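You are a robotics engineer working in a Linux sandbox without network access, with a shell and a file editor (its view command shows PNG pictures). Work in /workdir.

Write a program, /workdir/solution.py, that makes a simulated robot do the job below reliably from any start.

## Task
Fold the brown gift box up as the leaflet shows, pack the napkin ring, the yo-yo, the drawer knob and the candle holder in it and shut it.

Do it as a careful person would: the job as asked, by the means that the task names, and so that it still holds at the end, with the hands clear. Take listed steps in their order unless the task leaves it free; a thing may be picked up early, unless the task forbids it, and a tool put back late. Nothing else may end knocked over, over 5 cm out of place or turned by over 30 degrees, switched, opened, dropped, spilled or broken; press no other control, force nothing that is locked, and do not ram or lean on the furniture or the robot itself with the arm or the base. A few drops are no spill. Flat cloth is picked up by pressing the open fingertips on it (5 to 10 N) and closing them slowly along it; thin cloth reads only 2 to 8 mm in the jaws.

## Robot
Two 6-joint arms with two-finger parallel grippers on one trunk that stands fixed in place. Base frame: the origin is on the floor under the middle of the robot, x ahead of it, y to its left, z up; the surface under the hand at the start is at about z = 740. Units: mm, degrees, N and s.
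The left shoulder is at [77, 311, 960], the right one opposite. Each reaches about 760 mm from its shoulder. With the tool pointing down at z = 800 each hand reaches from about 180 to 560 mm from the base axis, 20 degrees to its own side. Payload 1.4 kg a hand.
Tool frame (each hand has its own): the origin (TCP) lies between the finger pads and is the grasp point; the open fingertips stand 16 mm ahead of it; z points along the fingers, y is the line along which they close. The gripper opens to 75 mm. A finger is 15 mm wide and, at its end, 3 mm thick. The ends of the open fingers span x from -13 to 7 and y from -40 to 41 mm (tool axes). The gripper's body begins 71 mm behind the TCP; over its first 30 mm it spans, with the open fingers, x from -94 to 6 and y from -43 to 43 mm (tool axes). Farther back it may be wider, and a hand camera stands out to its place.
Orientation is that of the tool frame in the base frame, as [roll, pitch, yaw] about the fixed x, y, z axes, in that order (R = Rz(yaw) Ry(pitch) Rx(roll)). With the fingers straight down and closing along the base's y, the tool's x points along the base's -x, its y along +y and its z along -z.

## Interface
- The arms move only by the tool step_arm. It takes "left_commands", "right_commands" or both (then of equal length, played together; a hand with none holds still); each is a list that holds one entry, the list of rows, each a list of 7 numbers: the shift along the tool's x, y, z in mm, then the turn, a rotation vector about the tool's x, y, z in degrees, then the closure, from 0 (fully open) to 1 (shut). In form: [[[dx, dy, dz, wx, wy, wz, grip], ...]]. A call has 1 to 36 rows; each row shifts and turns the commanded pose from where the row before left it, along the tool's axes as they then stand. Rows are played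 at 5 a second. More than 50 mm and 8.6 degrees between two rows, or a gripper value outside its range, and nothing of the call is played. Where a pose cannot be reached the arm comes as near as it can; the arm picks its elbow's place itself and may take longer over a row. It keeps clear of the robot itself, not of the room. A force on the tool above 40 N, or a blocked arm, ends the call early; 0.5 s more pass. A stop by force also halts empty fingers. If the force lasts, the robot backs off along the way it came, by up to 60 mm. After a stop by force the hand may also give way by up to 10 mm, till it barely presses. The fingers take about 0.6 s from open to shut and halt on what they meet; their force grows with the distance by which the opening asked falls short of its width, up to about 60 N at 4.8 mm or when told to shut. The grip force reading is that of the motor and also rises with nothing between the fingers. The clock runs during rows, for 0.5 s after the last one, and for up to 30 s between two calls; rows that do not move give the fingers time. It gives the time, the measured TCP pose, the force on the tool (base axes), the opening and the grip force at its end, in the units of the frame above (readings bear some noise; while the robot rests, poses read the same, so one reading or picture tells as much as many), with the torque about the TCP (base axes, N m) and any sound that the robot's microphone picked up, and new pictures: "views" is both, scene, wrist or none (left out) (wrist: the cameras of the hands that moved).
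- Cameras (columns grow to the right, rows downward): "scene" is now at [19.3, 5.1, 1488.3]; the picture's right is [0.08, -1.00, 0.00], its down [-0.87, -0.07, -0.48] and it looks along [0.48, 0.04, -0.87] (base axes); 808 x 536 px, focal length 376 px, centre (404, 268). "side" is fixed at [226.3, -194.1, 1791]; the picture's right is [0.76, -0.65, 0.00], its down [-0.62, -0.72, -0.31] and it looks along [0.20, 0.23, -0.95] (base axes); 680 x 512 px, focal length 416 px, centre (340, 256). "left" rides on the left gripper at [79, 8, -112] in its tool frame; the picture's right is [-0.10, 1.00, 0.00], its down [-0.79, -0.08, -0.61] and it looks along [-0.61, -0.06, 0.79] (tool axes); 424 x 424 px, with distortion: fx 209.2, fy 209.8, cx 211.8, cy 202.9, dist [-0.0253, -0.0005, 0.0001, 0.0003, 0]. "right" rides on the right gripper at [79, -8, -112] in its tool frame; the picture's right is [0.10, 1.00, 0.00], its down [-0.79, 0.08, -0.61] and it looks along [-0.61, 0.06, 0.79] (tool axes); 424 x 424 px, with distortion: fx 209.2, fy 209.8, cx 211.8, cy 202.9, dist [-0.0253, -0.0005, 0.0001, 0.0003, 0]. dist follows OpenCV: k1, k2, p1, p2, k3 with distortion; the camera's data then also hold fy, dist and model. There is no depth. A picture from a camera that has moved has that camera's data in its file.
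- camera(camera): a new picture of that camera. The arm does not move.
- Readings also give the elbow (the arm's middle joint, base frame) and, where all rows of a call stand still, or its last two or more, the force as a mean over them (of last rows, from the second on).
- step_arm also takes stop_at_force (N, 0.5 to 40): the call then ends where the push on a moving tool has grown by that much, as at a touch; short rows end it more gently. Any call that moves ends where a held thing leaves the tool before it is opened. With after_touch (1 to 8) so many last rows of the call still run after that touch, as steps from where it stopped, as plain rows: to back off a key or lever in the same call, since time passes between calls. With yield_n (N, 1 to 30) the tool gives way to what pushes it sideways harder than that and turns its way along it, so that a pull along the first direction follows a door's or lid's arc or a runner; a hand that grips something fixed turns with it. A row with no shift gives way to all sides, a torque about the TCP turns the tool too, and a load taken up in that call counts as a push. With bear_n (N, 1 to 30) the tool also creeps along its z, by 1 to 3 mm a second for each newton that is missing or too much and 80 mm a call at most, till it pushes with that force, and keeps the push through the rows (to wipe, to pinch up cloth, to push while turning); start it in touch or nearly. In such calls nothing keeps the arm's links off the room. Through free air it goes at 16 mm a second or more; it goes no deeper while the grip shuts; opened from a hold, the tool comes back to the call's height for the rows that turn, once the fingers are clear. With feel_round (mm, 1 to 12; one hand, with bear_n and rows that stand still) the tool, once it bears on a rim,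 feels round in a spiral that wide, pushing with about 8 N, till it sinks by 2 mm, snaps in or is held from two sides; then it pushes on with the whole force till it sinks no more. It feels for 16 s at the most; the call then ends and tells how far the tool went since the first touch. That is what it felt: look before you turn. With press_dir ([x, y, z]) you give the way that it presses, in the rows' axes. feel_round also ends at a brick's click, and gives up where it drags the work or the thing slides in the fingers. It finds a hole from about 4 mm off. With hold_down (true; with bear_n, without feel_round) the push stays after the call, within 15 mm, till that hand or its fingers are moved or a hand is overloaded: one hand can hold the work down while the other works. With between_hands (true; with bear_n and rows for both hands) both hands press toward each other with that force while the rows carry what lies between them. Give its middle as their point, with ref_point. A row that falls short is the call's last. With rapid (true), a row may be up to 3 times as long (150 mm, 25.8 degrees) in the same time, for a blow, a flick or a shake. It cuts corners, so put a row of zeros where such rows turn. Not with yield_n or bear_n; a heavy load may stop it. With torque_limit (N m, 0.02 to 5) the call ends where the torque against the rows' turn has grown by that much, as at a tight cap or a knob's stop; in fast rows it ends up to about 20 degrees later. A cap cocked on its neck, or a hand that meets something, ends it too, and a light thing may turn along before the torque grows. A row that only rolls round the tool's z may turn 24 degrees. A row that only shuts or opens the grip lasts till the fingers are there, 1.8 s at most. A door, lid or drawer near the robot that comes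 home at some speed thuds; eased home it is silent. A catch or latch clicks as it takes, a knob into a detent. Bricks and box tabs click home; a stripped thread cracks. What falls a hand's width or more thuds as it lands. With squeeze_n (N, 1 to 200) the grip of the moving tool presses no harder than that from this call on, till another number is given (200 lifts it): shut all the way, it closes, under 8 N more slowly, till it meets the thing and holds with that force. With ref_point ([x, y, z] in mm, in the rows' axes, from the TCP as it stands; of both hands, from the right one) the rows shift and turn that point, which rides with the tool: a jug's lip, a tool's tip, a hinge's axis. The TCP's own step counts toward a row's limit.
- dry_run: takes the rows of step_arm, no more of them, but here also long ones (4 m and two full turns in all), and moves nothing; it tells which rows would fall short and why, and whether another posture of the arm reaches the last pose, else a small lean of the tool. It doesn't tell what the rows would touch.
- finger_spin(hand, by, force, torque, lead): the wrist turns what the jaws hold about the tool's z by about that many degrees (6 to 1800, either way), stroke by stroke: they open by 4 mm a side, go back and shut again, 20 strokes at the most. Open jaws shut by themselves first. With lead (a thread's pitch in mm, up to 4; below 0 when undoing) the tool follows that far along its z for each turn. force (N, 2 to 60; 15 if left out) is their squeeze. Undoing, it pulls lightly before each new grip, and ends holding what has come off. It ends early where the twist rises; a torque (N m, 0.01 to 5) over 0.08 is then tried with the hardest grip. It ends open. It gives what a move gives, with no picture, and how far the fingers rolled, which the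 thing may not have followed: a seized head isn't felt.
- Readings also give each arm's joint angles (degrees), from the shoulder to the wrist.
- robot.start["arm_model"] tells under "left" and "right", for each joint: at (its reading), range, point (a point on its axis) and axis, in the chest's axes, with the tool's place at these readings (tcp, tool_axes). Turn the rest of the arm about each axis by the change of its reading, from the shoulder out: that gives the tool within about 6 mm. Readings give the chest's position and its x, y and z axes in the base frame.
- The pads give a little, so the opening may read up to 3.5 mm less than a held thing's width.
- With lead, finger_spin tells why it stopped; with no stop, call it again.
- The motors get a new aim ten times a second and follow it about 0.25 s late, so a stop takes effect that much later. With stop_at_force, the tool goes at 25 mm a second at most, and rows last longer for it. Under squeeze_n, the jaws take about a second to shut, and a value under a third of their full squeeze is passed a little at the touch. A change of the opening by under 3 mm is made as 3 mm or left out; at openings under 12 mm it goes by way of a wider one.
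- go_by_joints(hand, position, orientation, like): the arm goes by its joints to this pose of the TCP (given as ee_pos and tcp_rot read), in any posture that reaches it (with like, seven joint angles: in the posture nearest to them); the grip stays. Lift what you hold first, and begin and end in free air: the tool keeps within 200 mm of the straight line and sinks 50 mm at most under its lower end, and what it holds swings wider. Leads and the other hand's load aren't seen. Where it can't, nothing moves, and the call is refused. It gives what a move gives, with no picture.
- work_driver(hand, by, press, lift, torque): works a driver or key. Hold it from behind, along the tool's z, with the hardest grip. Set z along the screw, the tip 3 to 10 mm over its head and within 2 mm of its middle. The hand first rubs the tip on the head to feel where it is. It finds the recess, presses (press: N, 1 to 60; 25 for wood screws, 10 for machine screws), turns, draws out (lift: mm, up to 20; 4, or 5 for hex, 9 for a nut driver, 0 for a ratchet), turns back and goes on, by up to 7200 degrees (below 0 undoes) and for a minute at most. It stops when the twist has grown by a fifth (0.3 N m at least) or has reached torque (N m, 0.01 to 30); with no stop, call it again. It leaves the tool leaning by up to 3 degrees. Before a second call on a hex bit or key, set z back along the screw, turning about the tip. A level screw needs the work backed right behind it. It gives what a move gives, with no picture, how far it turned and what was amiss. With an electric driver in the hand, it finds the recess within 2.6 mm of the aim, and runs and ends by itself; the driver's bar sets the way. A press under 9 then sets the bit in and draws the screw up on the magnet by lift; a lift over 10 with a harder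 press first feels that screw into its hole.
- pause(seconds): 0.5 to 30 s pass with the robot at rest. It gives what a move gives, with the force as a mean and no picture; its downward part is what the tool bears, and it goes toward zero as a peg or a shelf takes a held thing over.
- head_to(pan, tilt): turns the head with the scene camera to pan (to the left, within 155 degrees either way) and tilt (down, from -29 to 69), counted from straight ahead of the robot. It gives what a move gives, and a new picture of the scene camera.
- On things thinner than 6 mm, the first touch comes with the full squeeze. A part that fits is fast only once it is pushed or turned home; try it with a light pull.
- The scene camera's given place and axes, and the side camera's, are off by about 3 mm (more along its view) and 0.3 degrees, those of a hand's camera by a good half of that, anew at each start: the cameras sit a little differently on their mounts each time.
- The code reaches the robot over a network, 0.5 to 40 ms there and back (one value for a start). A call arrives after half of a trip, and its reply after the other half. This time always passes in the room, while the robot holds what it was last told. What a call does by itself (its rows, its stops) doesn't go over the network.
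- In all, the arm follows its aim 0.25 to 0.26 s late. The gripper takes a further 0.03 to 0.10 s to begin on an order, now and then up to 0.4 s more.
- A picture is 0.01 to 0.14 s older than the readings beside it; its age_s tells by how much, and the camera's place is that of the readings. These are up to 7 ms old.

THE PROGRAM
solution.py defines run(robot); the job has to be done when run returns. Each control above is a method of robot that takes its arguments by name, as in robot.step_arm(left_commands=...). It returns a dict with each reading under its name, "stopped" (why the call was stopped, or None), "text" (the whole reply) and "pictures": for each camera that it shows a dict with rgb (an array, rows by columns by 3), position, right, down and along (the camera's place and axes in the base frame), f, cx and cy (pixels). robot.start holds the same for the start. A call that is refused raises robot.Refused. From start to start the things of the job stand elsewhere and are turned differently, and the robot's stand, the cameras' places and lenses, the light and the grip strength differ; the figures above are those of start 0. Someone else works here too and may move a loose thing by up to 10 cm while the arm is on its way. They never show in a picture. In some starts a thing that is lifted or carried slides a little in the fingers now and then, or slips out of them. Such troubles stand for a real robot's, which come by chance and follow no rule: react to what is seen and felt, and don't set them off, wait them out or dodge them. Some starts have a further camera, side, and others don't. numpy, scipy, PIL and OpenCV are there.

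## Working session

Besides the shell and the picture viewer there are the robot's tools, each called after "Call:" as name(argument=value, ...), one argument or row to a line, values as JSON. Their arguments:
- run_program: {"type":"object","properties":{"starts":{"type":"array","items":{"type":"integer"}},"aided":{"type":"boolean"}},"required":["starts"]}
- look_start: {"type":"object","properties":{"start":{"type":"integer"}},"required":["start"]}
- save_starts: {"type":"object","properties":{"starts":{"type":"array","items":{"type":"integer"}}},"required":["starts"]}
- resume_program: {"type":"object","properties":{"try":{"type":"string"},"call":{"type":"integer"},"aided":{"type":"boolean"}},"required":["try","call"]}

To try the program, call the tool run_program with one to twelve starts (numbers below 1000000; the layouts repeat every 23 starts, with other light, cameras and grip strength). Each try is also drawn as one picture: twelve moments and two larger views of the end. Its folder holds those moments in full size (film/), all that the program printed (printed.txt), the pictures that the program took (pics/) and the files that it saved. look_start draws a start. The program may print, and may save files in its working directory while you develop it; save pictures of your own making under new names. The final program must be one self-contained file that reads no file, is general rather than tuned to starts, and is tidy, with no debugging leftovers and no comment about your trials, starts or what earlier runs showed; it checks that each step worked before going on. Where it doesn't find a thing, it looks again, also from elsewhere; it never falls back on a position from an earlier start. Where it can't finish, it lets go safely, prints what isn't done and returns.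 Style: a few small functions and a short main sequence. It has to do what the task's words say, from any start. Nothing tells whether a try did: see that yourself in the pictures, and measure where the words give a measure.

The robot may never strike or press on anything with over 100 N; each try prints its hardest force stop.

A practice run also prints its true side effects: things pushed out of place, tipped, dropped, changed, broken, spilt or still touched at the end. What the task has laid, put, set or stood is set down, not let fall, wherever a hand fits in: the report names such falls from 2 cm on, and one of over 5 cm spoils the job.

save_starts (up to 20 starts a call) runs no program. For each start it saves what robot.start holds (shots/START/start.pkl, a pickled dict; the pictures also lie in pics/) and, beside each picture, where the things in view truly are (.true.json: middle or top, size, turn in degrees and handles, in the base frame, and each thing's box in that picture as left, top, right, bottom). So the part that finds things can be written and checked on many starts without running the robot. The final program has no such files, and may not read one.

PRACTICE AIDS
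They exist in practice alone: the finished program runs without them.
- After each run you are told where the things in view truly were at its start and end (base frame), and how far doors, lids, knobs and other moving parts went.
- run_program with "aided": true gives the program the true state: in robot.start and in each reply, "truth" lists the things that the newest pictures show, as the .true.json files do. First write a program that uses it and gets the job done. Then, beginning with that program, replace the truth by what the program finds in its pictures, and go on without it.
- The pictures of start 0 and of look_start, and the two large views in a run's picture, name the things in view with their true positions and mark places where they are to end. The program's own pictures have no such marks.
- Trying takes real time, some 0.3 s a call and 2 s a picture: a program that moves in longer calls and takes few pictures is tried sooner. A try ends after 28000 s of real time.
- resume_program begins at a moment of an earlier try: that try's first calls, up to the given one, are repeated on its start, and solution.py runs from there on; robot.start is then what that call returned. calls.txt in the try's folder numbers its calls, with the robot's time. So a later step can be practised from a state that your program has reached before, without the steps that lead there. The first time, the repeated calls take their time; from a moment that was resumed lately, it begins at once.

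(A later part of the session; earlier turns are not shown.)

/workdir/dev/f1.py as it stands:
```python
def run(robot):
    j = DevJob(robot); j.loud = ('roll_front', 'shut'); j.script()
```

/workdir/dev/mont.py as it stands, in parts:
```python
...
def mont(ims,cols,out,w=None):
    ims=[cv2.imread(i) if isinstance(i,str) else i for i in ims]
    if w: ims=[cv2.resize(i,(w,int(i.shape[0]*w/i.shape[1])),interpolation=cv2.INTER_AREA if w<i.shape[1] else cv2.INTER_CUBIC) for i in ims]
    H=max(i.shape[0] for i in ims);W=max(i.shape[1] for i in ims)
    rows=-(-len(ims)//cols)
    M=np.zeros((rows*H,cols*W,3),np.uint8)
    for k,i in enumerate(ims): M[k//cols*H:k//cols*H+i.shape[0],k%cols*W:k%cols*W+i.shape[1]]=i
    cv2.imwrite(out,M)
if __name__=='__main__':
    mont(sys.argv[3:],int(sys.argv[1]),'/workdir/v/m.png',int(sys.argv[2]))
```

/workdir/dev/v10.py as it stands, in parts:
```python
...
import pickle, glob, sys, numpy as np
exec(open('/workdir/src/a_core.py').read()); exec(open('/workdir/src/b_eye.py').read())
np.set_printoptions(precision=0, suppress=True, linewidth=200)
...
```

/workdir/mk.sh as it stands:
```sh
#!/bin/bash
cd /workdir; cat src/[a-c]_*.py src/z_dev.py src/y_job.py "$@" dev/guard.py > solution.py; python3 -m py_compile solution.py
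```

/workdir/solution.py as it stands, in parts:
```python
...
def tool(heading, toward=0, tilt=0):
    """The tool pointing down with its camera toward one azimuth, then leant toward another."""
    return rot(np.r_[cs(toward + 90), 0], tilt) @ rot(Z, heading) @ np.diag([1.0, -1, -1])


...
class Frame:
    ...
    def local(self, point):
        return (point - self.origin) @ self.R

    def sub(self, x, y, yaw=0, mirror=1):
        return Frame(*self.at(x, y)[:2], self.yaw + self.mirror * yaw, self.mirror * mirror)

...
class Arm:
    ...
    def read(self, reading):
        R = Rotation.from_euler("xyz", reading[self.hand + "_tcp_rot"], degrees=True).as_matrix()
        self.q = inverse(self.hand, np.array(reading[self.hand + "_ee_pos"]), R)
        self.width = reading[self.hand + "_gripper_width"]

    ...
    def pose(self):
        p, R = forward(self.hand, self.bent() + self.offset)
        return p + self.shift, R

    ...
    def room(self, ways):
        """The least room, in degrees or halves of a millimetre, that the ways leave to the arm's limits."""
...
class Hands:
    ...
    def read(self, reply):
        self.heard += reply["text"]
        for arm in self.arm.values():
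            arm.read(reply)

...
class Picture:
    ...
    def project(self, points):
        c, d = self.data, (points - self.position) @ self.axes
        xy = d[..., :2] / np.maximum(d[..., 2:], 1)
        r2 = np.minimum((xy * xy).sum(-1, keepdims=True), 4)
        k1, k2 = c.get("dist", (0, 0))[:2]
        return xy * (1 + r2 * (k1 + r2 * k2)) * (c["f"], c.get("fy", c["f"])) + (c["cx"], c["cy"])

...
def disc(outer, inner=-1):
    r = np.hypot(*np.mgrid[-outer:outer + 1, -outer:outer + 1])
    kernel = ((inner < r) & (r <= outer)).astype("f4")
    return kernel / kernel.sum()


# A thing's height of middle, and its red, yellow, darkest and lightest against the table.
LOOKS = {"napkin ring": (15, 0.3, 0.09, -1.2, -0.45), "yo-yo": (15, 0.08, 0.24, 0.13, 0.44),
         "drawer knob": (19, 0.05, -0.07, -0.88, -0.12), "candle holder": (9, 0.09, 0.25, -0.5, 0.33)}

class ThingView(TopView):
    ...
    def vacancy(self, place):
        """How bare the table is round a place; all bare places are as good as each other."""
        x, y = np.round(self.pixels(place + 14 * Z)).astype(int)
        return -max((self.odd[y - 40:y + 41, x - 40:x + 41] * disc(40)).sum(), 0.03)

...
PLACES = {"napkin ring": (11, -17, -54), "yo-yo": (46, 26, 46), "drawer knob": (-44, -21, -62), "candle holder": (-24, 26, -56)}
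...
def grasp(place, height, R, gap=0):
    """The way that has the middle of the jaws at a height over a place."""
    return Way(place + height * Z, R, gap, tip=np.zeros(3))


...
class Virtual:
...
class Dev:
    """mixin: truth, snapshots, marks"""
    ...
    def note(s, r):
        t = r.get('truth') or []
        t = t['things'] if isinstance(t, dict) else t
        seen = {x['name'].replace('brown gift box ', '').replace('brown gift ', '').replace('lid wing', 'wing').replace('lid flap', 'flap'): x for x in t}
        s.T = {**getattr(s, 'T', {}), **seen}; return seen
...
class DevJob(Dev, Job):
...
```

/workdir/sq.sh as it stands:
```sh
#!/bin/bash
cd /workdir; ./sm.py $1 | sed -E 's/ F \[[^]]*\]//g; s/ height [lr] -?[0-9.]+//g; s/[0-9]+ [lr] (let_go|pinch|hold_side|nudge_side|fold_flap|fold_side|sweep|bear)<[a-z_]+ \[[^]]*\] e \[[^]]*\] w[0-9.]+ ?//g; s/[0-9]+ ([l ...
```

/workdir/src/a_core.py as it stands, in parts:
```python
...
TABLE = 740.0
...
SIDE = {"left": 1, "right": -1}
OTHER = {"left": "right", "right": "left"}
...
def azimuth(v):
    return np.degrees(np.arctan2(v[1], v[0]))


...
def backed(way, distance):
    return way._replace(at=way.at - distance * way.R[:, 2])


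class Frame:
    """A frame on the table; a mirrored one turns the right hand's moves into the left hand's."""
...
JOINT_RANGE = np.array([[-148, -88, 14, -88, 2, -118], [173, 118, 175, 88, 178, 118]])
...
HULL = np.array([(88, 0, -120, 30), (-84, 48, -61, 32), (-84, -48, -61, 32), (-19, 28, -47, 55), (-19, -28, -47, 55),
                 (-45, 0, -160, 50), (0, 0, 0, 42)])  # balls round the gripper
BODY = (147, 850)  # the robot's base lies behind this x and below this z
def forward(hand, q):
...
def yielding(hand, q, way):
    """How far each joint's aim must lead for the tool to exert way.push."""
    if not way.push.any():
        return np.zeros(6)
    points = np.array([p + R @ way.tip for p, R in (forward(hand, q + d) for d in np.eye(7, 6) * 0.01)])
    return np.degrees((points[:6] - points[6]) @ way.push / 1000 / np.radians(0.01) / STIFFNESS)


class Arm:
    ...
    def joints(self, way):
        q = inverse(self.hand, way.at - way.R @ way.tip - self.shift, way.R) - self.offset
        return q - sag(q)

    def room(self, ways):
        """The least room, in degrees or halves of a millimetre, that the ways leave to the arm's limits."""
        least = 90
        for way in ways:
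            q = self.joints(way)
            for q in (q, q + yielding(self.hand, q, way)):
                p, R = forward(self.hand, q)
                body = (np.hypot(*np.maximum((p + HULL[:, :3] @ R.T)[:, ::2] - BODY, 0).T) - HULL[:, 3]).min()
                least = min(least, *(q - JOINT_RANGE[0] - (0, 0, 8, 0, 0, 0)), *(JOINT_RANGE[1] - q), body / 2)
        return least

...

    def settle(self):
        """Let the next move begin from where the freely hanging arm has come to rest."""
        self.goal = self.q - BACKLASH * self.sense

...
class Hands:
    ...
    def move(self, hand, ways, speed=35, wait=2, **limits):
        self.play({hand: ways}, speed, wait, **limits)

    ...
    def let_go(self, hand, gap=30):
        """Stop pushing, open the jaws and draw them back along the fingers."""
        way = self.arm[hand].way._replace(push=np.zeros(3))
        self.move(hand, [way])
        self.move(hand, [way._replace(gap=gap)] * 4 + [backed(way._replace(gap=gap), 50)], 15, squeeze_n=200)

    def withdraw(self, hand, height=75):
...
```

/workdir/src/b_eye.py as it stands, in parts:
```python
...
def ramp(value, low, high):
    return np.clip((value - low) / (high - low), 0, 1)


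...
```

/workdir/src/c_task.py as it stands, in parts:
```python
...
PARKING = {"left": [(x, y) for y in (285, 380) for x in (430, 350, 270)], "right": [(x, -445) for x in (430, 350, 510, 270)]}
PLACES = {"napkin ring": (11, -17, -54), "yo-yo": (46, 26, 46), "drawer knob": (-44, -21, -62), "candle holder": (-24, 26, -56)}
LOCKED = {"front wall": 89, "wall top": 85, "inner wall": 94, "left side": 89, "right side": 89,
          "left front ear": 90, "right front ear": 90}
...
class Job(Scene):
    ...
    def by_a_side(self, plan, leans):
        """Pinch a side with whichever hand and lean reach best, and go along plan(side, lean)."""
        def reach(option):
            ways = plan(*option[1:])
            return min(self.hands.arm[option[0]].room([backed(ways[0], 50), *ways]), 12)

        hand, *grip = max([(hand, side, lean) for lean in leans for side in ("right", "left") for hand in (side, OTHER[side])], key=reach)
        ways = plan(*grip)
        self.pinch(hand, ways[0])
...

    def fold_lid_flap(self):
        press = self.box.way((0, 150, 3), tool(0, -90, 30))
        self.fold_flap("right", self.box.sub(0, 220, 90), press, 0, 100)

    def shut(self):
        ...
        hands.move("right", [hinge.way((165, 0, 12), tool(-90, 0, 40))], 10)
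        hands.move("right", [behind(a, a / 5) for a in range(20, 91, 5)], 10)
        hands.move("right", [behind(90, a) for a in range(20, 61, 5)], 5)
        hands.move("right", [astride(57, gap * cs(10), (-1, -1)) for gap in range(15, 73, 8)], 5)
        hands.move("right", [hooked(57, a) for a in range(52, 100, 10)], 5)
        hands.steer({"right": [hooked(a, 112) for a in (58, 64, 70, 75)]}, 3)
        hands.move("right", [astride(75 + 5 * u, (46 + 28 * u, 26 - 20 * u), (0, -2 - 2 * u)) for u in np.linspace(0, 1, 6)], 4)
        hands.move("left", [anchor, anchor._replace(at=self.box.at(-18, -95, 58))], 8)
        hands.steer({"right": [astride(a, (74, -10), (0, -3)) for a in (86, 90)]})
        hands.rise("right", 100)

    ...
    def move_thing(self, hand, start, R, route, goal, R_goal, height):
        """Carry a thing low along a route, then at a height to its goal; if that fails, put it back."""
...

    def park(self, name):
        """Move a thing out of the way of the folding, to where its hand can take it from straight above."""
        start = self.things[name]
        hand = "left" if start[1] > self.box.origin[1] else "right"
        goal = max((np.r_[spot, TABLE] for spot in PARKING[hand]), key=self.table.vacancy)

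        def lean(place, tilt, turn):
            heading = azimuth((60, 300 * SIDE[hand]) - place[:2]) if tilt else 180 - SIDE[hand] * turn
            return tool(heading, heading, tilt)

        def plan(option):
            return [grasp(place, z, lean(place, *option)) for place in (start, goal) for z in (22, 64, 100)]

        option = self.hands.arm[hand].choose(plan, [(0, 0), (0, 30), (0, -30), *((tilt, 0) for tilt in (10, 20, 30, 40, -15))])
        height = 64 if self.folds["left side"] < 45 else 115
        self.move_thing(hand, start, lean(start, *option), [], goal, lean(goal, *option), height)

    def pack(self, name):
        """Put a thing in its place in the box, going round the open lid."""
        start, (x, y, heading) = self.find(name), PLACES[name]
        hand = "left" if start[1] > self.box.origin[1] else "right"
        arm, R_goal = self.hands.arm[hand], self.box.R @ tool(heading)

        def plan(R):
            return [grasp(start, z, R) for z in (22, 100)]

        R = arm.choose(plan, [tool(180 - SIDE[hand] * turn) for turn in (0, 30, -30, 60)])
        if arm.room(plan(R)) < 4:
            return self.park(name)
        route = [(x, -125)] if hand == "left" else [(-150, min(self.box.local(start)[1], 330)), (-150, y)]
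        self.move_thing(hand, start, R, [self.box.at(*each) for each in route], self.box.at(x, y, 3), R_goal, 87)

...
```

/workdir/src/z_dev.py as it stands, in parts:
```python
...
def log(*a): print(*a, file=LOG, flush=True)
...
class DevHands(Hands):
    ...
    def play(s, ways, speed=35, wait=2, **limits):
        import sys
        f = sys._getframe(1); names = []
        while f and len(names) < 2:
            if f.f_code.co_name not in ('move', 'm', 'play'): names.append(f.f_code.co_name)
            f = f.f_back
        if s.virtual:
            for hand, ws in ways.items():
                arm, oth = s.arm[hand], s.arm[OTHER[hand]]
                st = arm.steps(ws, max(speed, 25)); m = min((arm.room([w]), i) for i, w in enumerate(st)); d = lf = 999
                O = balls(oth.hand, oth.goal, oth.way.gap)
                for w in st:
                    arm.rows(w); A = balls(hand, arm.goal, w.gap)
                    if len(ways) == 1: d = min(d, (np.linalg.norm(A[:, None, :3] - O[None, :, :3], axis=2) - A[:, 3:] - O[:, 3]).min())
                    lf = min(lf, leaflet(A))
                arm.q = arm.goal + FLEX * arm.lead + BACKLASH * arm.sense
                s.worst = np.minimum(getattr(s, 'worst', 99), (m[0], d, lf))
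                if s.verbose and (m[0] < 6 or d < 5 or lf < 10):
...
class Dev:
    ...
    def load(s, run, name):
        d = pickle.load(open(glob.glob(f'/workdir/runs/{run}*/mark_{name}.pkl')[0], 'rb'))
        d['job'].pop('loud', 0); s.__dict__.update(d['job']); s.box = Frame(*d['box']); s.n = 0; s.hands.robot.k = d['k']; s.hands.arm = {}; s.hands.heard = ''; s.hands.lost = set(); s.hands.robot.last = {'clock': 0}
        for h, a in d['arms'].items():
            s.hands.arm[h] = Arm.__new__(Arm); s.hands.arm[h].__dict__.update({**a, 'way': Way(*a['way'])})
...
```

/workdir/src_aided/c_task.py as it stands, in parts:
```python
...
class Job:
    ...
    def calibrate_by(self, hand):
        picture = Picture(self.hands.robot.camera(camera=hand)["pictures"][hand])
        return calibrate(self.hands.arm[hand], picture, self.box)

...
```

```bash
cd /workdir && ./sq.sh
```

```text
095_start10 #0 (1.5 -3.3 -0.3) | c24 park candle w33 | c45 park knob w34 | c67 slide | c106 cr_side L #26 LS=15 | c122 cr_side R #27 RS=15/11 | c138 side L #28 LS=81 | c165 side R #29 RS=81/81 | c192 ears L #30 LS=70 LBE=86 LFE=92 | c212 ears R #31 RS=70/68 RBE=85/90 RFE=87/84 | c232 cr_end 1 #32 BW=20/19 | c245 carry | c257 cr_end -1 #34 FW=23/23 | c270 roll_front l[-57 -150 8]e[-2 -8 -4] l[-56 -52 86]e[-1 4 1] l[-55 -34 18]e[0 -0 -5] w52.2 st le[1 1 -0]p[-1 -0 -4] l[-55 -40 9]e[-0 0 -1] w25.8 l[-55 -47 10]e[0 6 -0] w8.4 l[-55 -50 11]e[0 1 1] w8.4 st re[1 -1 -1]p[-1 2 -6] click l[-56 -51 9]e[-1 1 -0] w15.6 #35 FW=89/89 | c314 carry | c326 wing L #37 LW=90 | c356 wing R #38 RW=103/100 | c385 carry | c398 lid_flap #40 F=66/63 | c424 pack ring w42 | c444 pack yo-yo w49 | c465 pack knob w34 | c486 pack candle w33 | c507 shut st le[-2 -2 -5]p[-2 1 -3] r[20 226 12]e[5 -1 0] r[19 44 114]e[4 0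 0] r[19 12 79]e[4 -2 0] r[16 16 79]e[1 3 -2] w70.8 r[16 14 80]e[1 2 -1] w60.0 st re[1 -1 0]p[-0 5 -1] r[19 10 57]e[4 7 -2] w74.1 l[-19 -96 57]e[-1 -1 -1] st re[0 -1 0]p[1 2 -3] #49 BW=88/87 LID=89/90 F=69/89 

095_start11 #0 (-8.5 -1.1 0.6)(-8.5 -1.1 0.6) | c24 park candle tilt 15 w32 | c44 park ring w42 | c65 park knob w34 | c86 park yo-yo tilt 15 w50 | c107 slide | c126 slide | c165 cr_side L #31 LS=15 | c181 cr_side R #32 RS=13/11 | c197 side L #33 LS=81 | c223 side R #34 RS=80/79 | c249 ears L #35 LS=71 LBE=83 LFE=92 | c269 ears R #36 RS=70/68 RBE=88/90 RFE=89/84 | c288 cr_end 1 #37 BW=18/19 | c301 carry | c313 cr_end -1 #39 FW=22/22 | c326 roll_front l[-53 -149 9]e[2 -7 -3] l[-53 -52 86]e[2 4 2] l[-54 -33 16]e[1 -0 -7] w52.7 st le[2 3 1]p[-2 -1 -5] l[-54 -39 10]e[1 1 -0] w25.9 l[-53 -42 11]e[2 11 1] w11.6 l[-52 -42 14]e[1 4 3] w10.5 st re[1 -2 -2]p[-0 1 -6] click l[-54 -44 10]e[-1 3 -1] w16.2 #40 FW=89/89 | c369 carry | c381 wing L #42 LW=91 | c410 wing R #43 RW=102/100 | c438 carry | c449 lid_flap #45 F=63/59 | c473 pack ring w42 | c491 pack yo-yo w49 | c510 pack knob w34 | c531 pack candle w33 | c552 shut st le[2 -1 -5]p[-2 0 -3] r[18 227 12]e[3 0 -0] r[14 45 113]e[-1 1 -0] r[17 13 80]e[2 -1 1] r[14 16 80]e[-1 4 -1] w71.3 r[14 14 80]e[-1 2 -1] w59.7 st re[-2 -2 -1]p[1 5 -1] r[18 11 54]e[3 8 -5] w74.0 l[-19 -95 56]e[-1 0 -2] st re[-1 -0 -1]p[1 2 -4] #54 BW=88/87 LID=92 F=65/87 

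095_start12 #0 (4.5 0.9 -0.1)(4.5 0.9 -0.1) | c32 park knob TEXT ['hover', 'hover'] ["right hand out of reach, approached as far as the arm can: row 1 (row 1: the arm would meet the robot's body; short by 10.0 mm and 2.0 degrees)"] r[235 20 49]e[-2 0 27] w74.5 STOP TROUBLE an arm was stopped TEXT ['let_go', 'recover'] ["right hand out of reach, approached as far as the arm can: row 1 (row 1: the arm would meet the robot's body; short by 10.0 mm and 2.0 degrees)"] STOP TEXT ['let_go', 'recover'] ["right hand out of reach, approached as far as the arm can: row 1 (row 1: the arm would meet the robot's body; short by 11.0 mm and 2.0 degrees)"] STOP TEXT ['let_go', 'recover'] ["right hand out of reach, approached as far as the arm can: row 1 (row 1: the arm would meet the robot's body; short by 11.0 mm and 2.0 degrees)"] STOP FAILED the hands cannot get clear ['script', 'lay_out', 'bring', 'attempt', 'attempt'] 

095_start8 #0 (0.2 2.3 0.3) | c24 park candle w33 | c45 park ring w42 | c67 park knob tilt 15 w34 | c89 slide | c128 cr_side L #28 LS=14 | c144 cr_side R #29 RS=15/11 | c160 side L #30 LS=83 | c187 side R #31 RS=79/79 | c213 ears L #32 LS=72 LBE=85 LFE=92 | c233 ears R #33 RS=65/64 RBE=88/90 RFE=89/86 | c253 cr_end 1 #34 BW=20/19 | c266 carry | c278 cr_end -1 #36 FW=22/23 | c291 roll_front l[-55 -147 7]e[-0 -5 -5] l[-57 -56 81]e[-2 0 -3] l[-55 -34 21]e[-0 -1 -2] w52.5 TEXT ['steer', 'steer'] ['stopped in row 2 (left hand): the held thing left the tool; the commanded pose is now the measured one'] st le[0 2 -4]p[-1 -0 -6] l[-56 -40 5]e[-1 1 -5] w26.3 l[-57 -50 8]e[-2 4 -2] w9.9 l[-57 -51 8]e[-0 3 0] w9.9 st re[-1 1 -1]p[-0 2 -3] click l[-58 -54 6]e[-1 0 -2] w15.6 #37 FW=89/89 | c339 carry | c351 wing L #39 LW=90 | c380 wing R #40 RW=100/98 | c408 carry | c420 lid_flap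 #42 F=66/63 | c446 pack ring w42 | c467 pack yo-yo w49 | c488 pack knob w34 | c509 pack candle w33 | c530 shut st le[-4 -2 -5]p[-3 0 -2] r[18 226 10]e[3 -0 -2] r[18 44 111]e[3 -0 -2] r[17 11 78]e[2 -3 -1] r[14 14 78]e[-1 2 -3] w71.0 r[14 13 79]e[-1 1 -2] w60.3 st re[-1 -2 0]p[1 6 -0] r[18 10 57]e[3 7 -2] w74.1 l[-17 -95 57]e[1 -0 -1] st re[-1 -2 1]p[2 3 -3] #51 BW=88/87 LID=89 F=69/90 
```

```bash
cd /workdir
ls runs | tail -4; cat runs/095_start12/log.txt | cut -c1-170 | head -12; grep -n -i -B1 -A3 'body' runs/095_start12/calls.txt | cut -c1-200 | head -20
cat > /tmp/t.py <<'E'
exec(open('/workdir/solution.py').read())
j = DevJob(Virtual(12)); arm = j.hands.arm['right']
for P in ((192,-165),(206,-269),(180,-100)):
  start = np.array([*P, 740.]); print(P)
  for heading in (180,150,120,90,60,210,240,270):
    out=[]
    for toward,tilt in ((0,0),(0,10),(0,20),(-45,20),(-90,20),(45,20),(90,20),(0,30)):
        R = tool(heading,toward,tilt); out.append(arm.room([grasp(start,z,R) for z in (22,64,100)]))
    print(heading, np.array(out))
E
cd /tmp/vr && python3 /tmp/t.py; grep -n -E 'BODY|HULL|body' /workdir/dev/*.py | grep -v '^/workdir/dev/f' | cut -c1-160 | head
```

```text
095_start10
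095_start11
095_start12
095_start8
   #0 [284.  53. 241.] bias (4.5 0.9 -0.1) [CH NR Y]
   calib l [157, 96, 120, 96] [-1.0, -1.6, 0.8, 1.8, 0.5, -3.8] [ 3. -1.  0.]
   #5 [285.  53. 241.] (0.0 0.0 -0.0) [CH NR Y]
   calib r [89, 89, 83, 95] [0.2, 0.3, -0.8, 1.4, 2.9, 4.5] [7. 1. 0.]
   #10 [284.  53. 241.] (-0.1 0.1 -0.0) [CH NR Y]
48s c32 park drawer knob
   TEXT ['hover', 'hover'] ["right hand out of reach, approached as far as the arm can: row 1 (row 1: the arm would meet the robot's body; short by 10.0 mm and 2.0 degree
56 r hover<hover [235.  20.  49.] e [-2.  0. 27.] F [-0.  0.  1.] w74.5 STOP
   TROUBLE an arm was stopped
   TEXT ['let_go', 'recover'] ["right hand out of reach, approached as far as the arm can: row 1 (row 1: the arm would meet the robot's body; short by 10.0 mm and 2.0 deg
57 r let_go<recover [235.  21.  32.] e [-1.  0. -0.] F [1. 0. 2.] w74.5 STOP
   TEXT ['let_go', 'recover'] ["right hand out of reach, approached as far as the arm can: row 1 (row 1: the arm would meet the robot's body; short by 11.0 mm and 2.0 deg
(192, -165)
180 [ 1.  2.  2.  2. -3.  2. -2.  2.]
150 [-3.  1.  2.  2. -3.  2. -9.  2.]
120 [-12.  -8.  -3.  -6. -12.  -6. -14.   1.]
90 [-18. -14. -10. -13. -18. -12. -23.  -5.]
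60 [-43. -36. -30. -22. -24. -45. -58. -25.]
210 [ -3.   1.   2.   2. -10.   2.  -3.   2.]
240 [-12.  -8.  -3.  -5. -14.  -7. -12.   1.]
270 [-18. -14. -10. -12. -18. -13. -19.  -5.]
(206, -269)
180 [ 1.  8.  9.  9. -3.  9. -2.  9.]
150 [  1.   7.   9.   9.   4.   3. -10.   9.]
120 [-5. -1.  4.  1. -5.  2. -7.  8.]
90 [-11.  -7.  -3.  -6. -12.  -5. -11.   2.]
60 [-16. -16. -15. -16. -16. -15. -26.  -6.]
210 [  1.   7.   9.   3. -10.   9.   4.   9.]
240 [-5. -1.  4.  2. -7.  1. -5.  8.]
270 [-11.  -7.  -3.  -5. -11.  -6. -12.   2.]
(180, -100)
180 [-4. -4. -4. -4. -3. -4. -4. -4.]
150 [-9. -5. -4. -4. -9. -4. -9. -4.]
120 [-18. -14.  -9. -12. -18. -12. -18.  -5.]
90 [-24. -20. -16. -19. -24. -22. -34. -11.]
60 [-61. -53. -46. -43. -51. -57. -55. -39.]
210 [ -9.  -5.  -4.  -4. -10.  -4.  -9.  -4.]
240 [-18. -14.  -9. -11. -18. -13. -18.  -5.]
270 [-24. -20. -16. -18. -24. -19. -25. -11.]
/workdir/dev/e11.py:13:                s+='.' if 'every row' in t else 'B' if 'body' in t else 'J'
/workdir/dev/gfit2.py:9:    if 'body' not in m[2] or int(m[1])<2: continue
/workdir/dev/gfit2.py:15:d=dist(HULL); print('old',np.percentile(d,[0,5,25,50,75,95,100]).round())
/workdir/dev/lib1.py:5:    """tool down with its x toward azimuth xaz, body leaning toward azimuth lean by tilt"""
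/workdir/dev/lib2.py:5:    """tool down with its x toward azimuth xaz, body leaning toward azimuth lean by tilt"""
```

View /workdir/runs/095_start12/film.png

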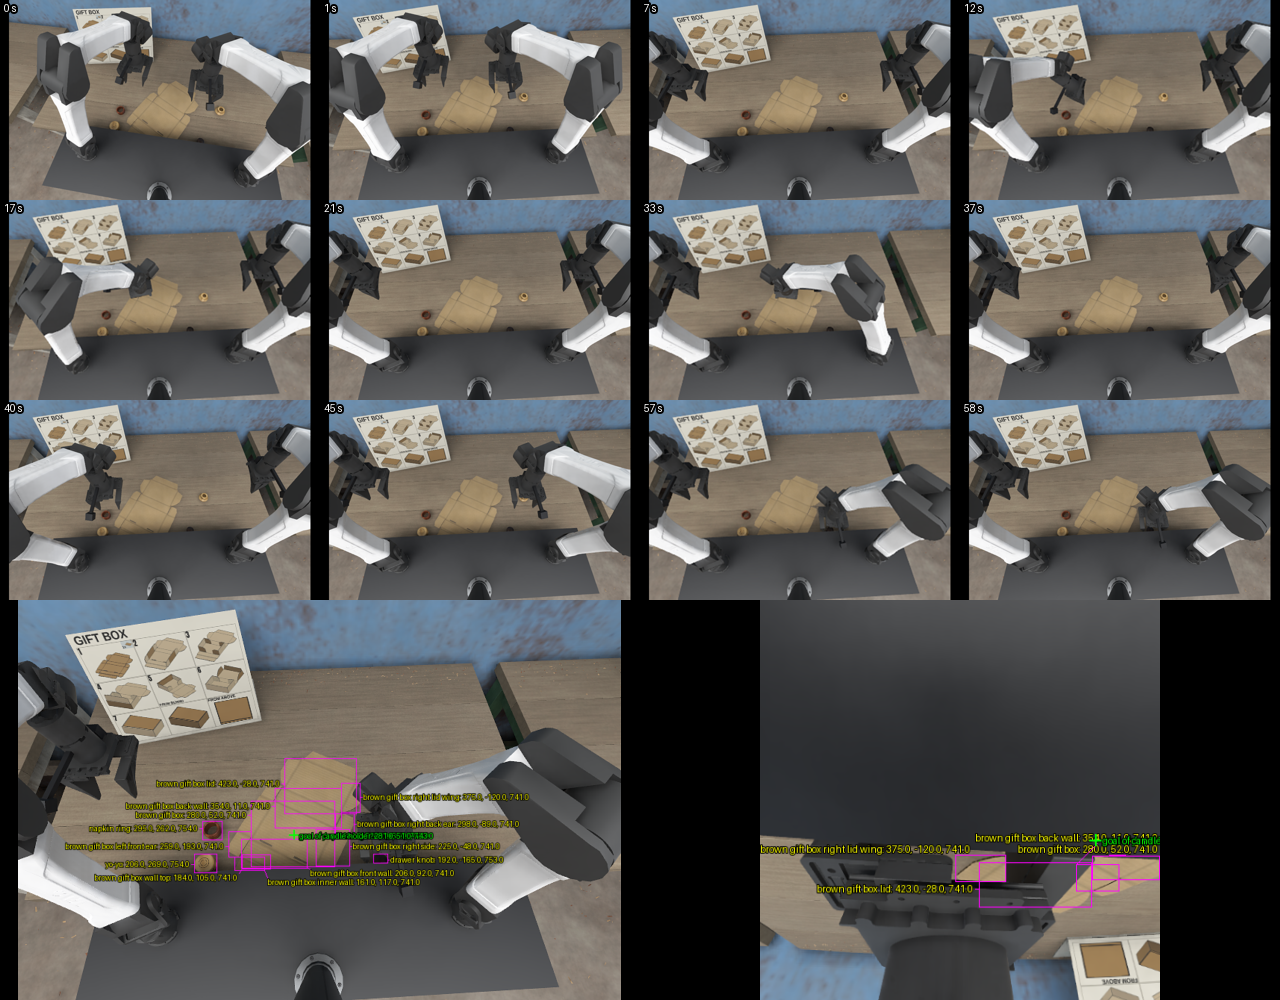

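```bash
cd /workdir && python3 - <<'E'
p='src/a_core.py'; s=open(p).read()
a=s.index("    def room(self, ways):"); b=s.index("    def settle(self)")
s=s[:a]+'''    def strain(self, ways):
        """How far, in degrees and halves of a millimetre, the worst of the ways intrudes on the margins of the arm's limits."""
        worst = 0
        for way in ways:
            q = self.joints(way)
            for q in (q, q + yielding(self.hand, q, way)):
                p, R = forward(self.hand, q)
                body = np.hypot(*np.maximum((p + HULL[:, :3] @ R.T)[:, ::2] - BODY, 0).T) - HULL[:, 3]
                room = np.r_[q - JOINT_RANGE[0] - (0, 0, 8, 0, 0, 0), JOINT_RANGE[1] - q, body / 2]
                worst = max(worst, np.linalg.norm(np.maximum(10 - room, 0)))
        return worst

    def choose(self, plan, options):
        """The first option whose ways plan(option) are well within reach, else the one that comes nearest."""
        return min(options, key=lambda option: self.strain(plan(option)))

'''+s[b:]
s=s.replace('''        way = self.arm[hand].way._replace(push=np.zeros(3))
        self.move(hand, [way])
        self.move(hand, [way._replace(gap=gap)] * 4 + [backed(way._replace(gap=gap), 50)], 15, squeeze_n=200)
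''','''        way = self.arm[hand].way._replace(push=np.zeros(3))
        self.move(hand, [way] * 5 + [way._replace(gap=gap)] * 4 + [backed(way._replace(gap=gap), 50)], 15, squeeze_n=200)
''')
open(p,'w').write(s)
p='src/c_task.py'; s=open(p).read()
s=s.replace('''        def reach(option):
            ways = plan(*option[1:])
            return min(self.hands.arm[option[0]].room([backed(ways[0], 50), *ways]), 12)

        hand, *grip = max([(hand, side, lean) for lean in leans for side in ("right", "left") for hand in (side, OTHER[side])], key=reach)
''','''        def strain(option):
            ways = plan(*option[1:])
            return self.hands.arm[option[0]].strain([backed(ways[0], 50), *ways])

        options = [(hand, side, lean) for lean in leans for side in ("right", "left") for hand in (side, OTHER[side])]
        hand, *grip = min(options, key=strain)
''')
a=s.index("    def park(self, name):"); b=s.index("    def pack(self, name):")
s=s[:a]+'''    def park(self, name):
        """Move a thing out of the way of the folding, to where its hand can take it from straight above."""
        start = self.things[name]
        hand = "left" if start[1] > self.box.origin[1] else "right"
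        spots = [np.r_[spot, TABLE] for spot in PARKING[hand]]
        spots = [spot for spot in spots if self.table.vacancy(spot) == max(map(self.table.vacancy, spots))]

        def lean(place, tilt, turn):
            heading = azimuth((60, 300 * SIDE[hand]) - place[:2]) if tilt > 0 else 180 - SIDE[hand] * turn
            return tool(heading, heading, tilt)

        def plan(option):
            return [grasp(place, z, lean(place, *option[1:])) for place in (start, option[0]) for z in (22, 64, 100)]

        goal, *grip = self.hands.arm[hand].choose(plan, [(spot, *grip) for grip in GRIPS for spot in spots])
        height = 64 if self.folds["left side"] < 45 else 115
        self.move_thing(hand, start, lean(start, *grip), [], goal, lean(goal, *grip), height)

'''+s[b:]
s=s.replace("if arm.room(plan(R)) < 4:","if arm.strain(plan(R)) > 6:")
s=s.replace('LOCKED = {','GRIPS = [(0, 0), (0, 30), (0, -30), *((tilt, 0) for tilt in (10, 20, -10, -20, 30, 40))]  # the tool\'s lean and turn\nLOCKED = {')
s=s.replace('press, 0, 100)','press, 0, 94)')
s=s.replace("for a in (86, 90)]","for a in (86, 92)]")
open(p,'w').write(s)
p='src/z_dev.py'; s=open(p).read()
s=s.replace("min((arm.room([w]), i)","min((10 - arm.strain([w]), i)")
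open(p,'w').write(s)
E
./mk.sh dev/f1.py
cat > dev/v11.py <<'E'
import sys,re,glob
sys.path.insert(0,'/workdir/dev')
import os; os.chdir('/tmp/vr')
exec(open('/workdir/solution.py').read())
from mont import mont
ims=[]
for run in sys.argv[1:]:
    d=glob.glob(f'/workdir/runs/{run}')[0]; L=open(d+'/log.txt').read()
    part=L[L.index('fold_lid_flap'):]; part=part[:part.index(' shut')]
    for n,b in re.findall(r'#(\d+) \[(.*?)\]',part):
        P=Picture(pickle.load(open(f'{d}/snap{int(n):03d}_scene.pkl','rb'))['pictures']['scene']); box=Frame(*map(float,b.split()))
        x,y=np.meshgrid(np.arange(-110,111),np.arange(80,-81,-1))
        uv=P.project(box.origin+np.dstack([x,y,0*x+17])@box.R.T).astype('f4')-.5
        ims.append(cv2.resize(cv2.remap(P.data['rgb'][...,::-1].copy(),uv,None,cv2.INTER_CUBIC),None,fx=1.3,fy=1.3))
mont(ims,5,'/workdir/v/m.png')
E
python3 dev/v11.py 095_start8 095_start10 092_start6 092_start7
```

```text
(no output)
```

View /workdir/v/m.png

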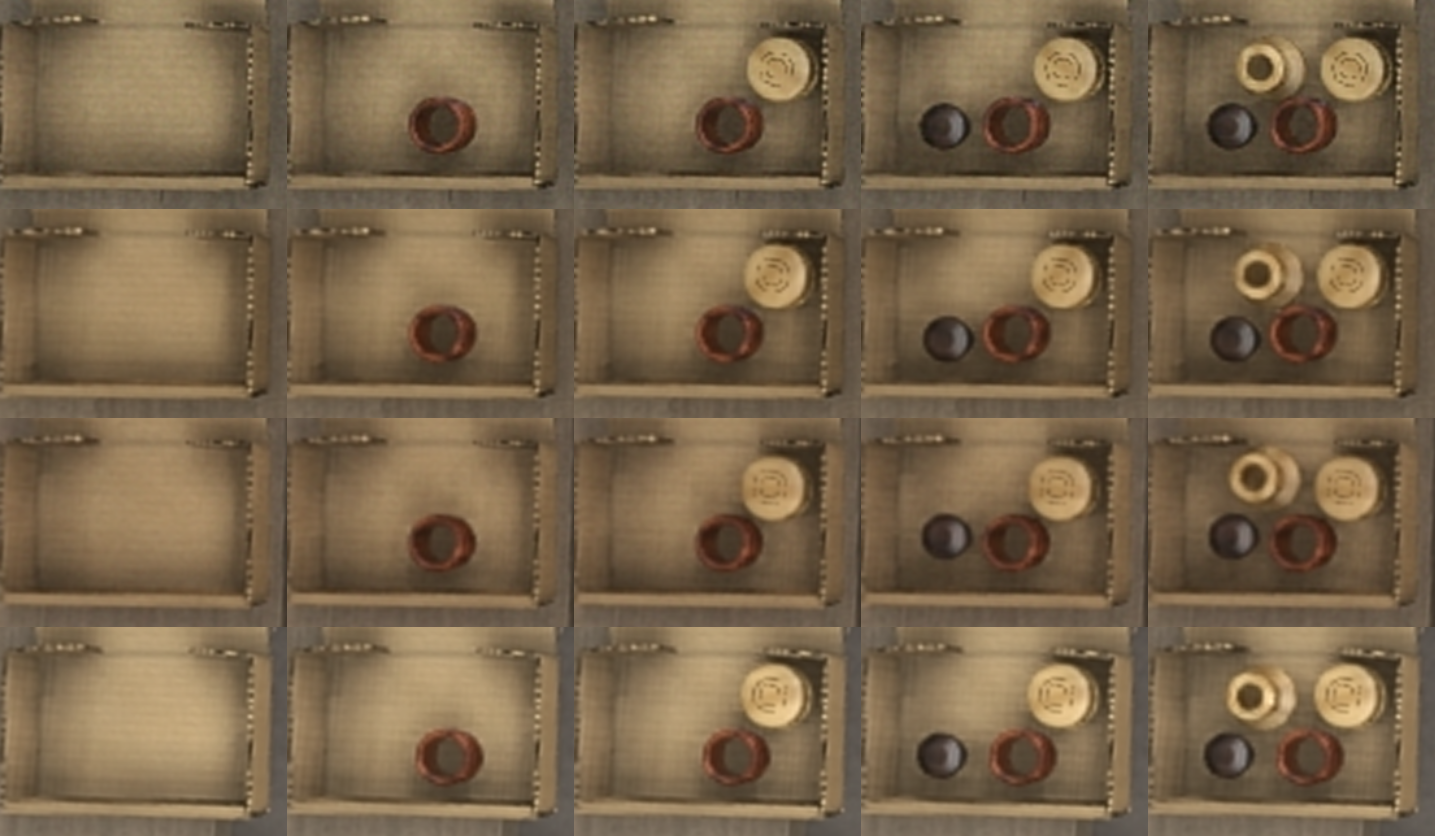

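```bash
cd /workdir && grep -l 'held thing left' runs/0[7-9]*/log.txt | while read f; do grep -h 'held thing left' $f | cut -c1-60 | sed "s#^#$f #"; done | tail -12
cat > dev/v12.py <<'E'
import sys,re,glob
sys.path.insert(0,'/workdir/dev')
import os; os.chdir('/tmp/vr')
exec(open('/workdir/solution.py').read())
RAD={'napkin ring':21,'yo-yo':25,'drawer knob':17,'candle holder':20}
def inside(P,box):
    x,y=np.meshgrid(np.arange(-90,91),np.arange(-60,61))
    uv=P.project(box.origin+np.dstack([x,y,0*x+22])@box.R.T).astype('f4')-.5
    return cv2.remap(P.colour,uv,None,cv2.INTER_LINEAR)
def newcomer(a,b,r):
    ch=cv2.GaussianBlur(b-a,(0,0),1.5)
    e=np.minimum(np.linalg.norm(np.dstack(np.gradient(ch,axis=(0,1))),axis=2)/0.04,1)
    sc=cv2.filter2D(e,-1,disc(r+2,r-3),borderType=cv2.BORDER_CONSTANT)
    _,best,_,xy=cv2.minMaxLoc(sc); return best,np.array(xy)-(90,60)
for run in sys.argv[1:]:
    d=glob.glob(f'/workdir/runs/{run}')[0]; L=open(d+'/log.txt').read()
    part=L[L.index('fold_lid_flap'):]; part=part[:part.index(' shut')] if ' shut' in part else part
    V=[]
    for n,b in re.findall(r'#(\d+) \[(.*?)\]',part):
        r=pickle.load(open(f'{d}/snap{int(n):03d}_scene.pkl','rb')); box=Frame(*map(float,b.split()))
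        T=Dev().note(r); V.append((inside(Picture(r['pictures']['scene']),box),T,Picture(r['pictures']['scene']),box))
    out=[]
    for (a,_,Pa,ba),(b,T,Pb,bb),n in zip(V,V[1:],RAD):
        s,xy=newcomer(a,b,RAD[n]); tb=T['box']; t=Frame(*tb['centre'][:2],tb['yaw']).local(np.array(T[n]['centre']))[:2]
        s0,_=newcomer(a,inside(Pa,ba.sub(1.5,1,.4))+np.random.randn(*a.shape).astype('f4')*.02,RAD[n])
        out.append(f'{s:.2f}/{s0:.2f} {xy-t} at {t-PLACES[n][:2]}')
    print(run,' | '.join(out))
E
python3 dev/v12.py 095_start8 095_start10 095_start11 092_start6 092_start7 082_start6
```

```text
runs/075_start13/log.txt    TEXT ['rise', 'travel'] ['stopped in row 6 (right hand): 
runs/076_start2/log.txt    TEXT ['roll_front', 'act'] ['stopped in row 4 (left hand)
runs/081_start2/log.txt    TEXT ['let_go', 'press_tabs'] ['stopped in row 3 (left ha
runs/082_start3/log.txt    TEXT ['steer', 'steer'] ['stopped in row 2 (left hand): t
runs/082_start4/log.txt    TEXT ['roll_front', 'act'] ['stopped in row 4 (left hand)
runs/082_start4/log.txt    TEXT ['press_tabs', 'roll_front'] ['stopped in row 4 (lef
runs/088_start3/log.txt    TEXT ['roll_front', 'act'] ['stopped in row 4 (left hand)
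runs/088_start5/log.txt    TEXT ['roll_front', 'act'] ['stopped in row 4 (left hand)
runs/095_start8/log.txt    TEXT ['steer', 'steer'] ['stopped in row 2 (left hand): t
095_start8 0.98/0.48 [ 6. -1.] at [-1.  1.] | 0.99/0.56 [1. 1.] at [3. 0.] | 1.00/0.67 [-2. -1.] at [-0.  4.] | 0.90/0.65 [1. 1.] at [3. 1.]
095_start10 0.98/0.38 [9. 0.] at [-1.  1.] | 0.96/0.55 [0. 1.] at [2. 2.] | 1.00/0.68 [-3.  1.] at [3. 0.] | 0.88/0.70 [-1.  1.] at [3. 2.]
095_start11 0.98/0.46 [-3. -3.] at [2. 3.] | 0.98/0.59 [-1. -0.] at [1. 0.] | 1.00/0.77 [-3.  1.] at [ 3. -5.] | 0.91/0.77 [11. -1.] at [4. 3.]
092_start6 0.96/0.30 [3. 1.] at [-1.  0.] | 0.94/0.52 [-1.  1.] at [ 0. -0.] | 1.00/0.63 [-3.  2.] at [1. 8.] | 0.90/0.66 [-2.  1.] at [0. 7.]
092_start7 0.97/0.36 [ 6. -1.] at [ 4. -2.] | 0.92/0.54 [-0. -1.] at [-2.  2.] | 0.99/0.61 [-3. -1.] at [-2.  2.] | 0.89/0.60 [13. -3.] at [-4.  0.]
082_start6 0.97/0.34 [2. 4.] at [ 1. -1.] | 0.94/0.52 [-1.  1.] at [ 0. -3.] | 1.00/0.65 [-3.  1.] at [7. 5.] | 0.82/0.69 [11.  2.] at [3. 9.]
```

```bash
cd /workdir && grep -B4 -A3 'held thing left' runs/075_start13/log.txt | cut -c1-200; python3 - <<'E'
p='dev/v12.py'; s=open(p).read()
a=s.index("    ch=cv2.Gauss"); b=s.index("    sc=cv2")
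s=s[:a]+'''    g=lambda v: np.linalg.norm(np.dstack(np.gradient(v,axis=(0,1))),axis=2)
    e=ramp(g(b)-cv2.dilate(g(a),np.ones((5,5))),0,0.06)
'''+s[b:]
s=s.replace("np.random.randn(*a.shape).astype('f4')*.02","cv2.GaussianBlur(np.random.randn(*a.shape).astype('f4'),(0,0),1.5)*.08").replace("'napkin ring':21","'napkin ring':20").replace("'candle holder':20","'candle holder':16")
open(p,'w').write(s)
E
python3 dev/v12.py 095_start8 095_start10 095_start11 092_start6 092_start7 082_start6
```

```text
   hover error l [-2.  5.  1.]
   hover error l [ -1. -15.  25.]
   #3 drawer knob [426.0, -241.0, 741.0] 86.0 0 
   hover error r [-1.  2. 11.]
   TEXT ['rise', 'travel'] ['stopped in row 6 (right hand): the held thing left the tool; the commanded pose is now the measured one']
101 r rise<travel [ -56. -254.   70.] e [ 2. -2. -5.] F [ 0. -2. -2.] w0.0 STOP
FAILED an arm was stopped ['script', '<lambda>', 'park', 'move_thing', 'travel', 'rise', 'move', 'play', 'play']
095_start8 0.88/0.15 [9. 1.] at [-1.  1.] | 0.87/0.10 [-0.  1.] at [3. 0.] | 0.93/0.11 [-2.  0.] at [-0.  4.] | 0.77/0.09 [-1. -4.] at [3. 1.]
095_start10 0.88/0.18 [0. 4.] at [-1.  1.] | 0.82/0.11 [-1.  1.] at [2. 2.] | 0.91/0.15 [-2.  2.] at [3. 0.] | 0.77/0.12 [ 1. -2.] at [3. 2.]
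095_start11 0.89/0.16 [-1.  3.] at [2. 3.] | 0.81/0.09 [-2. -0.] at [1. 0.] | 0.94/0.12 [-3.  0.] at [ 3. -5.] | 0.79/0.09 [ 2. -0.] at [4. 3.]
092_start6 0.84/0.19 [-1.  5.] at [-1.  0.] | 0.83/0.11 [-1.  1.] at [ 0. -0.] | 0.95/0.14 [-2.  3.] at [1. 8.] | 0.78/0.12 [-7. -1.] at [0. 7.]
092_start7 0.82/0.20 [8. 0.] at [ 4. -2.] | 0.81/0.12 [-0. -0.] at [-2.  2.] | 0.90/0.16 [-2.  1.] at [-2.  2.] | 0.78/0.15 [-3.  5.] at [-4.  0.]
082_start6 0.85/0.17 [8. 2.] at [ 1. -1.] | 0.78/0.12 [-2.  1.] at [ 0. -3.] | 0.93/0.14 [-2.  1.] at [7. 5.] | 0.71/0.13 [16. -2.] at [3. 9.]
```

```bash
cd /workdir && python3 - <<'E'
p='dev/v12.py'; s=open(p).read()
a=s.index("    sc=cv2"); b=s.index("for run in")
s=s[:a]+'''    sc=cv2.filter2D(e*e,-1,disc(27),borderType=cv2.BORDER_CONSTANT)
    return sc.max(),np.argwhere(sc>0.9*sc.max()).mean(0)[::-1]-(90,60)
'''+s[b:]
open(p,'w').write(s)
E
python3 dev/v12.py 095_start8 095_start10 095_start11 092_start6 092_start7 082_start6 | sed -E 's/ at \[[^]]*\]//g'
```

```text
095_start8 0.58/0.02 [2. 1.] | 0.33/0.01 [9. 4.] | 0.42/0.01 [1. 1.] | 0.48/0.01 [7. 0.]
095_start10 0.58/0.03 [3. 2.] | 0.33/0.02 [9. 6.] | 0.38/0.02 [-1.  3.] | 0.50/0.02 [5. 1.]
095_start11 0.62/0.02 [2. 1.] | 0.37/0.01 [ 3. -0.] | 0.43/0.01 [-0.  1.] | 0.51/0.01 [4. 0.]
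092_start6 0.56/0.03 [2. 3.] | 0.32/0.02 [1. 1.] | 0.42/0.02 [0. 3.] | 0.52/0.01 [4. 0.]
092_start7 0.52/0.04 [3. 1.] | 0.34/0.02 [11.  6.] | 0.42/0.02 [0. 2.] | 0.54/0.02 [ 7. -2.]
082_start6 0.55/0.03 [2. 3.] | 0.30/0.02 [1. 1.] | 0.40/0.02 [-0.  3.] | 0.44/0.02 [ 7. -1.]
```

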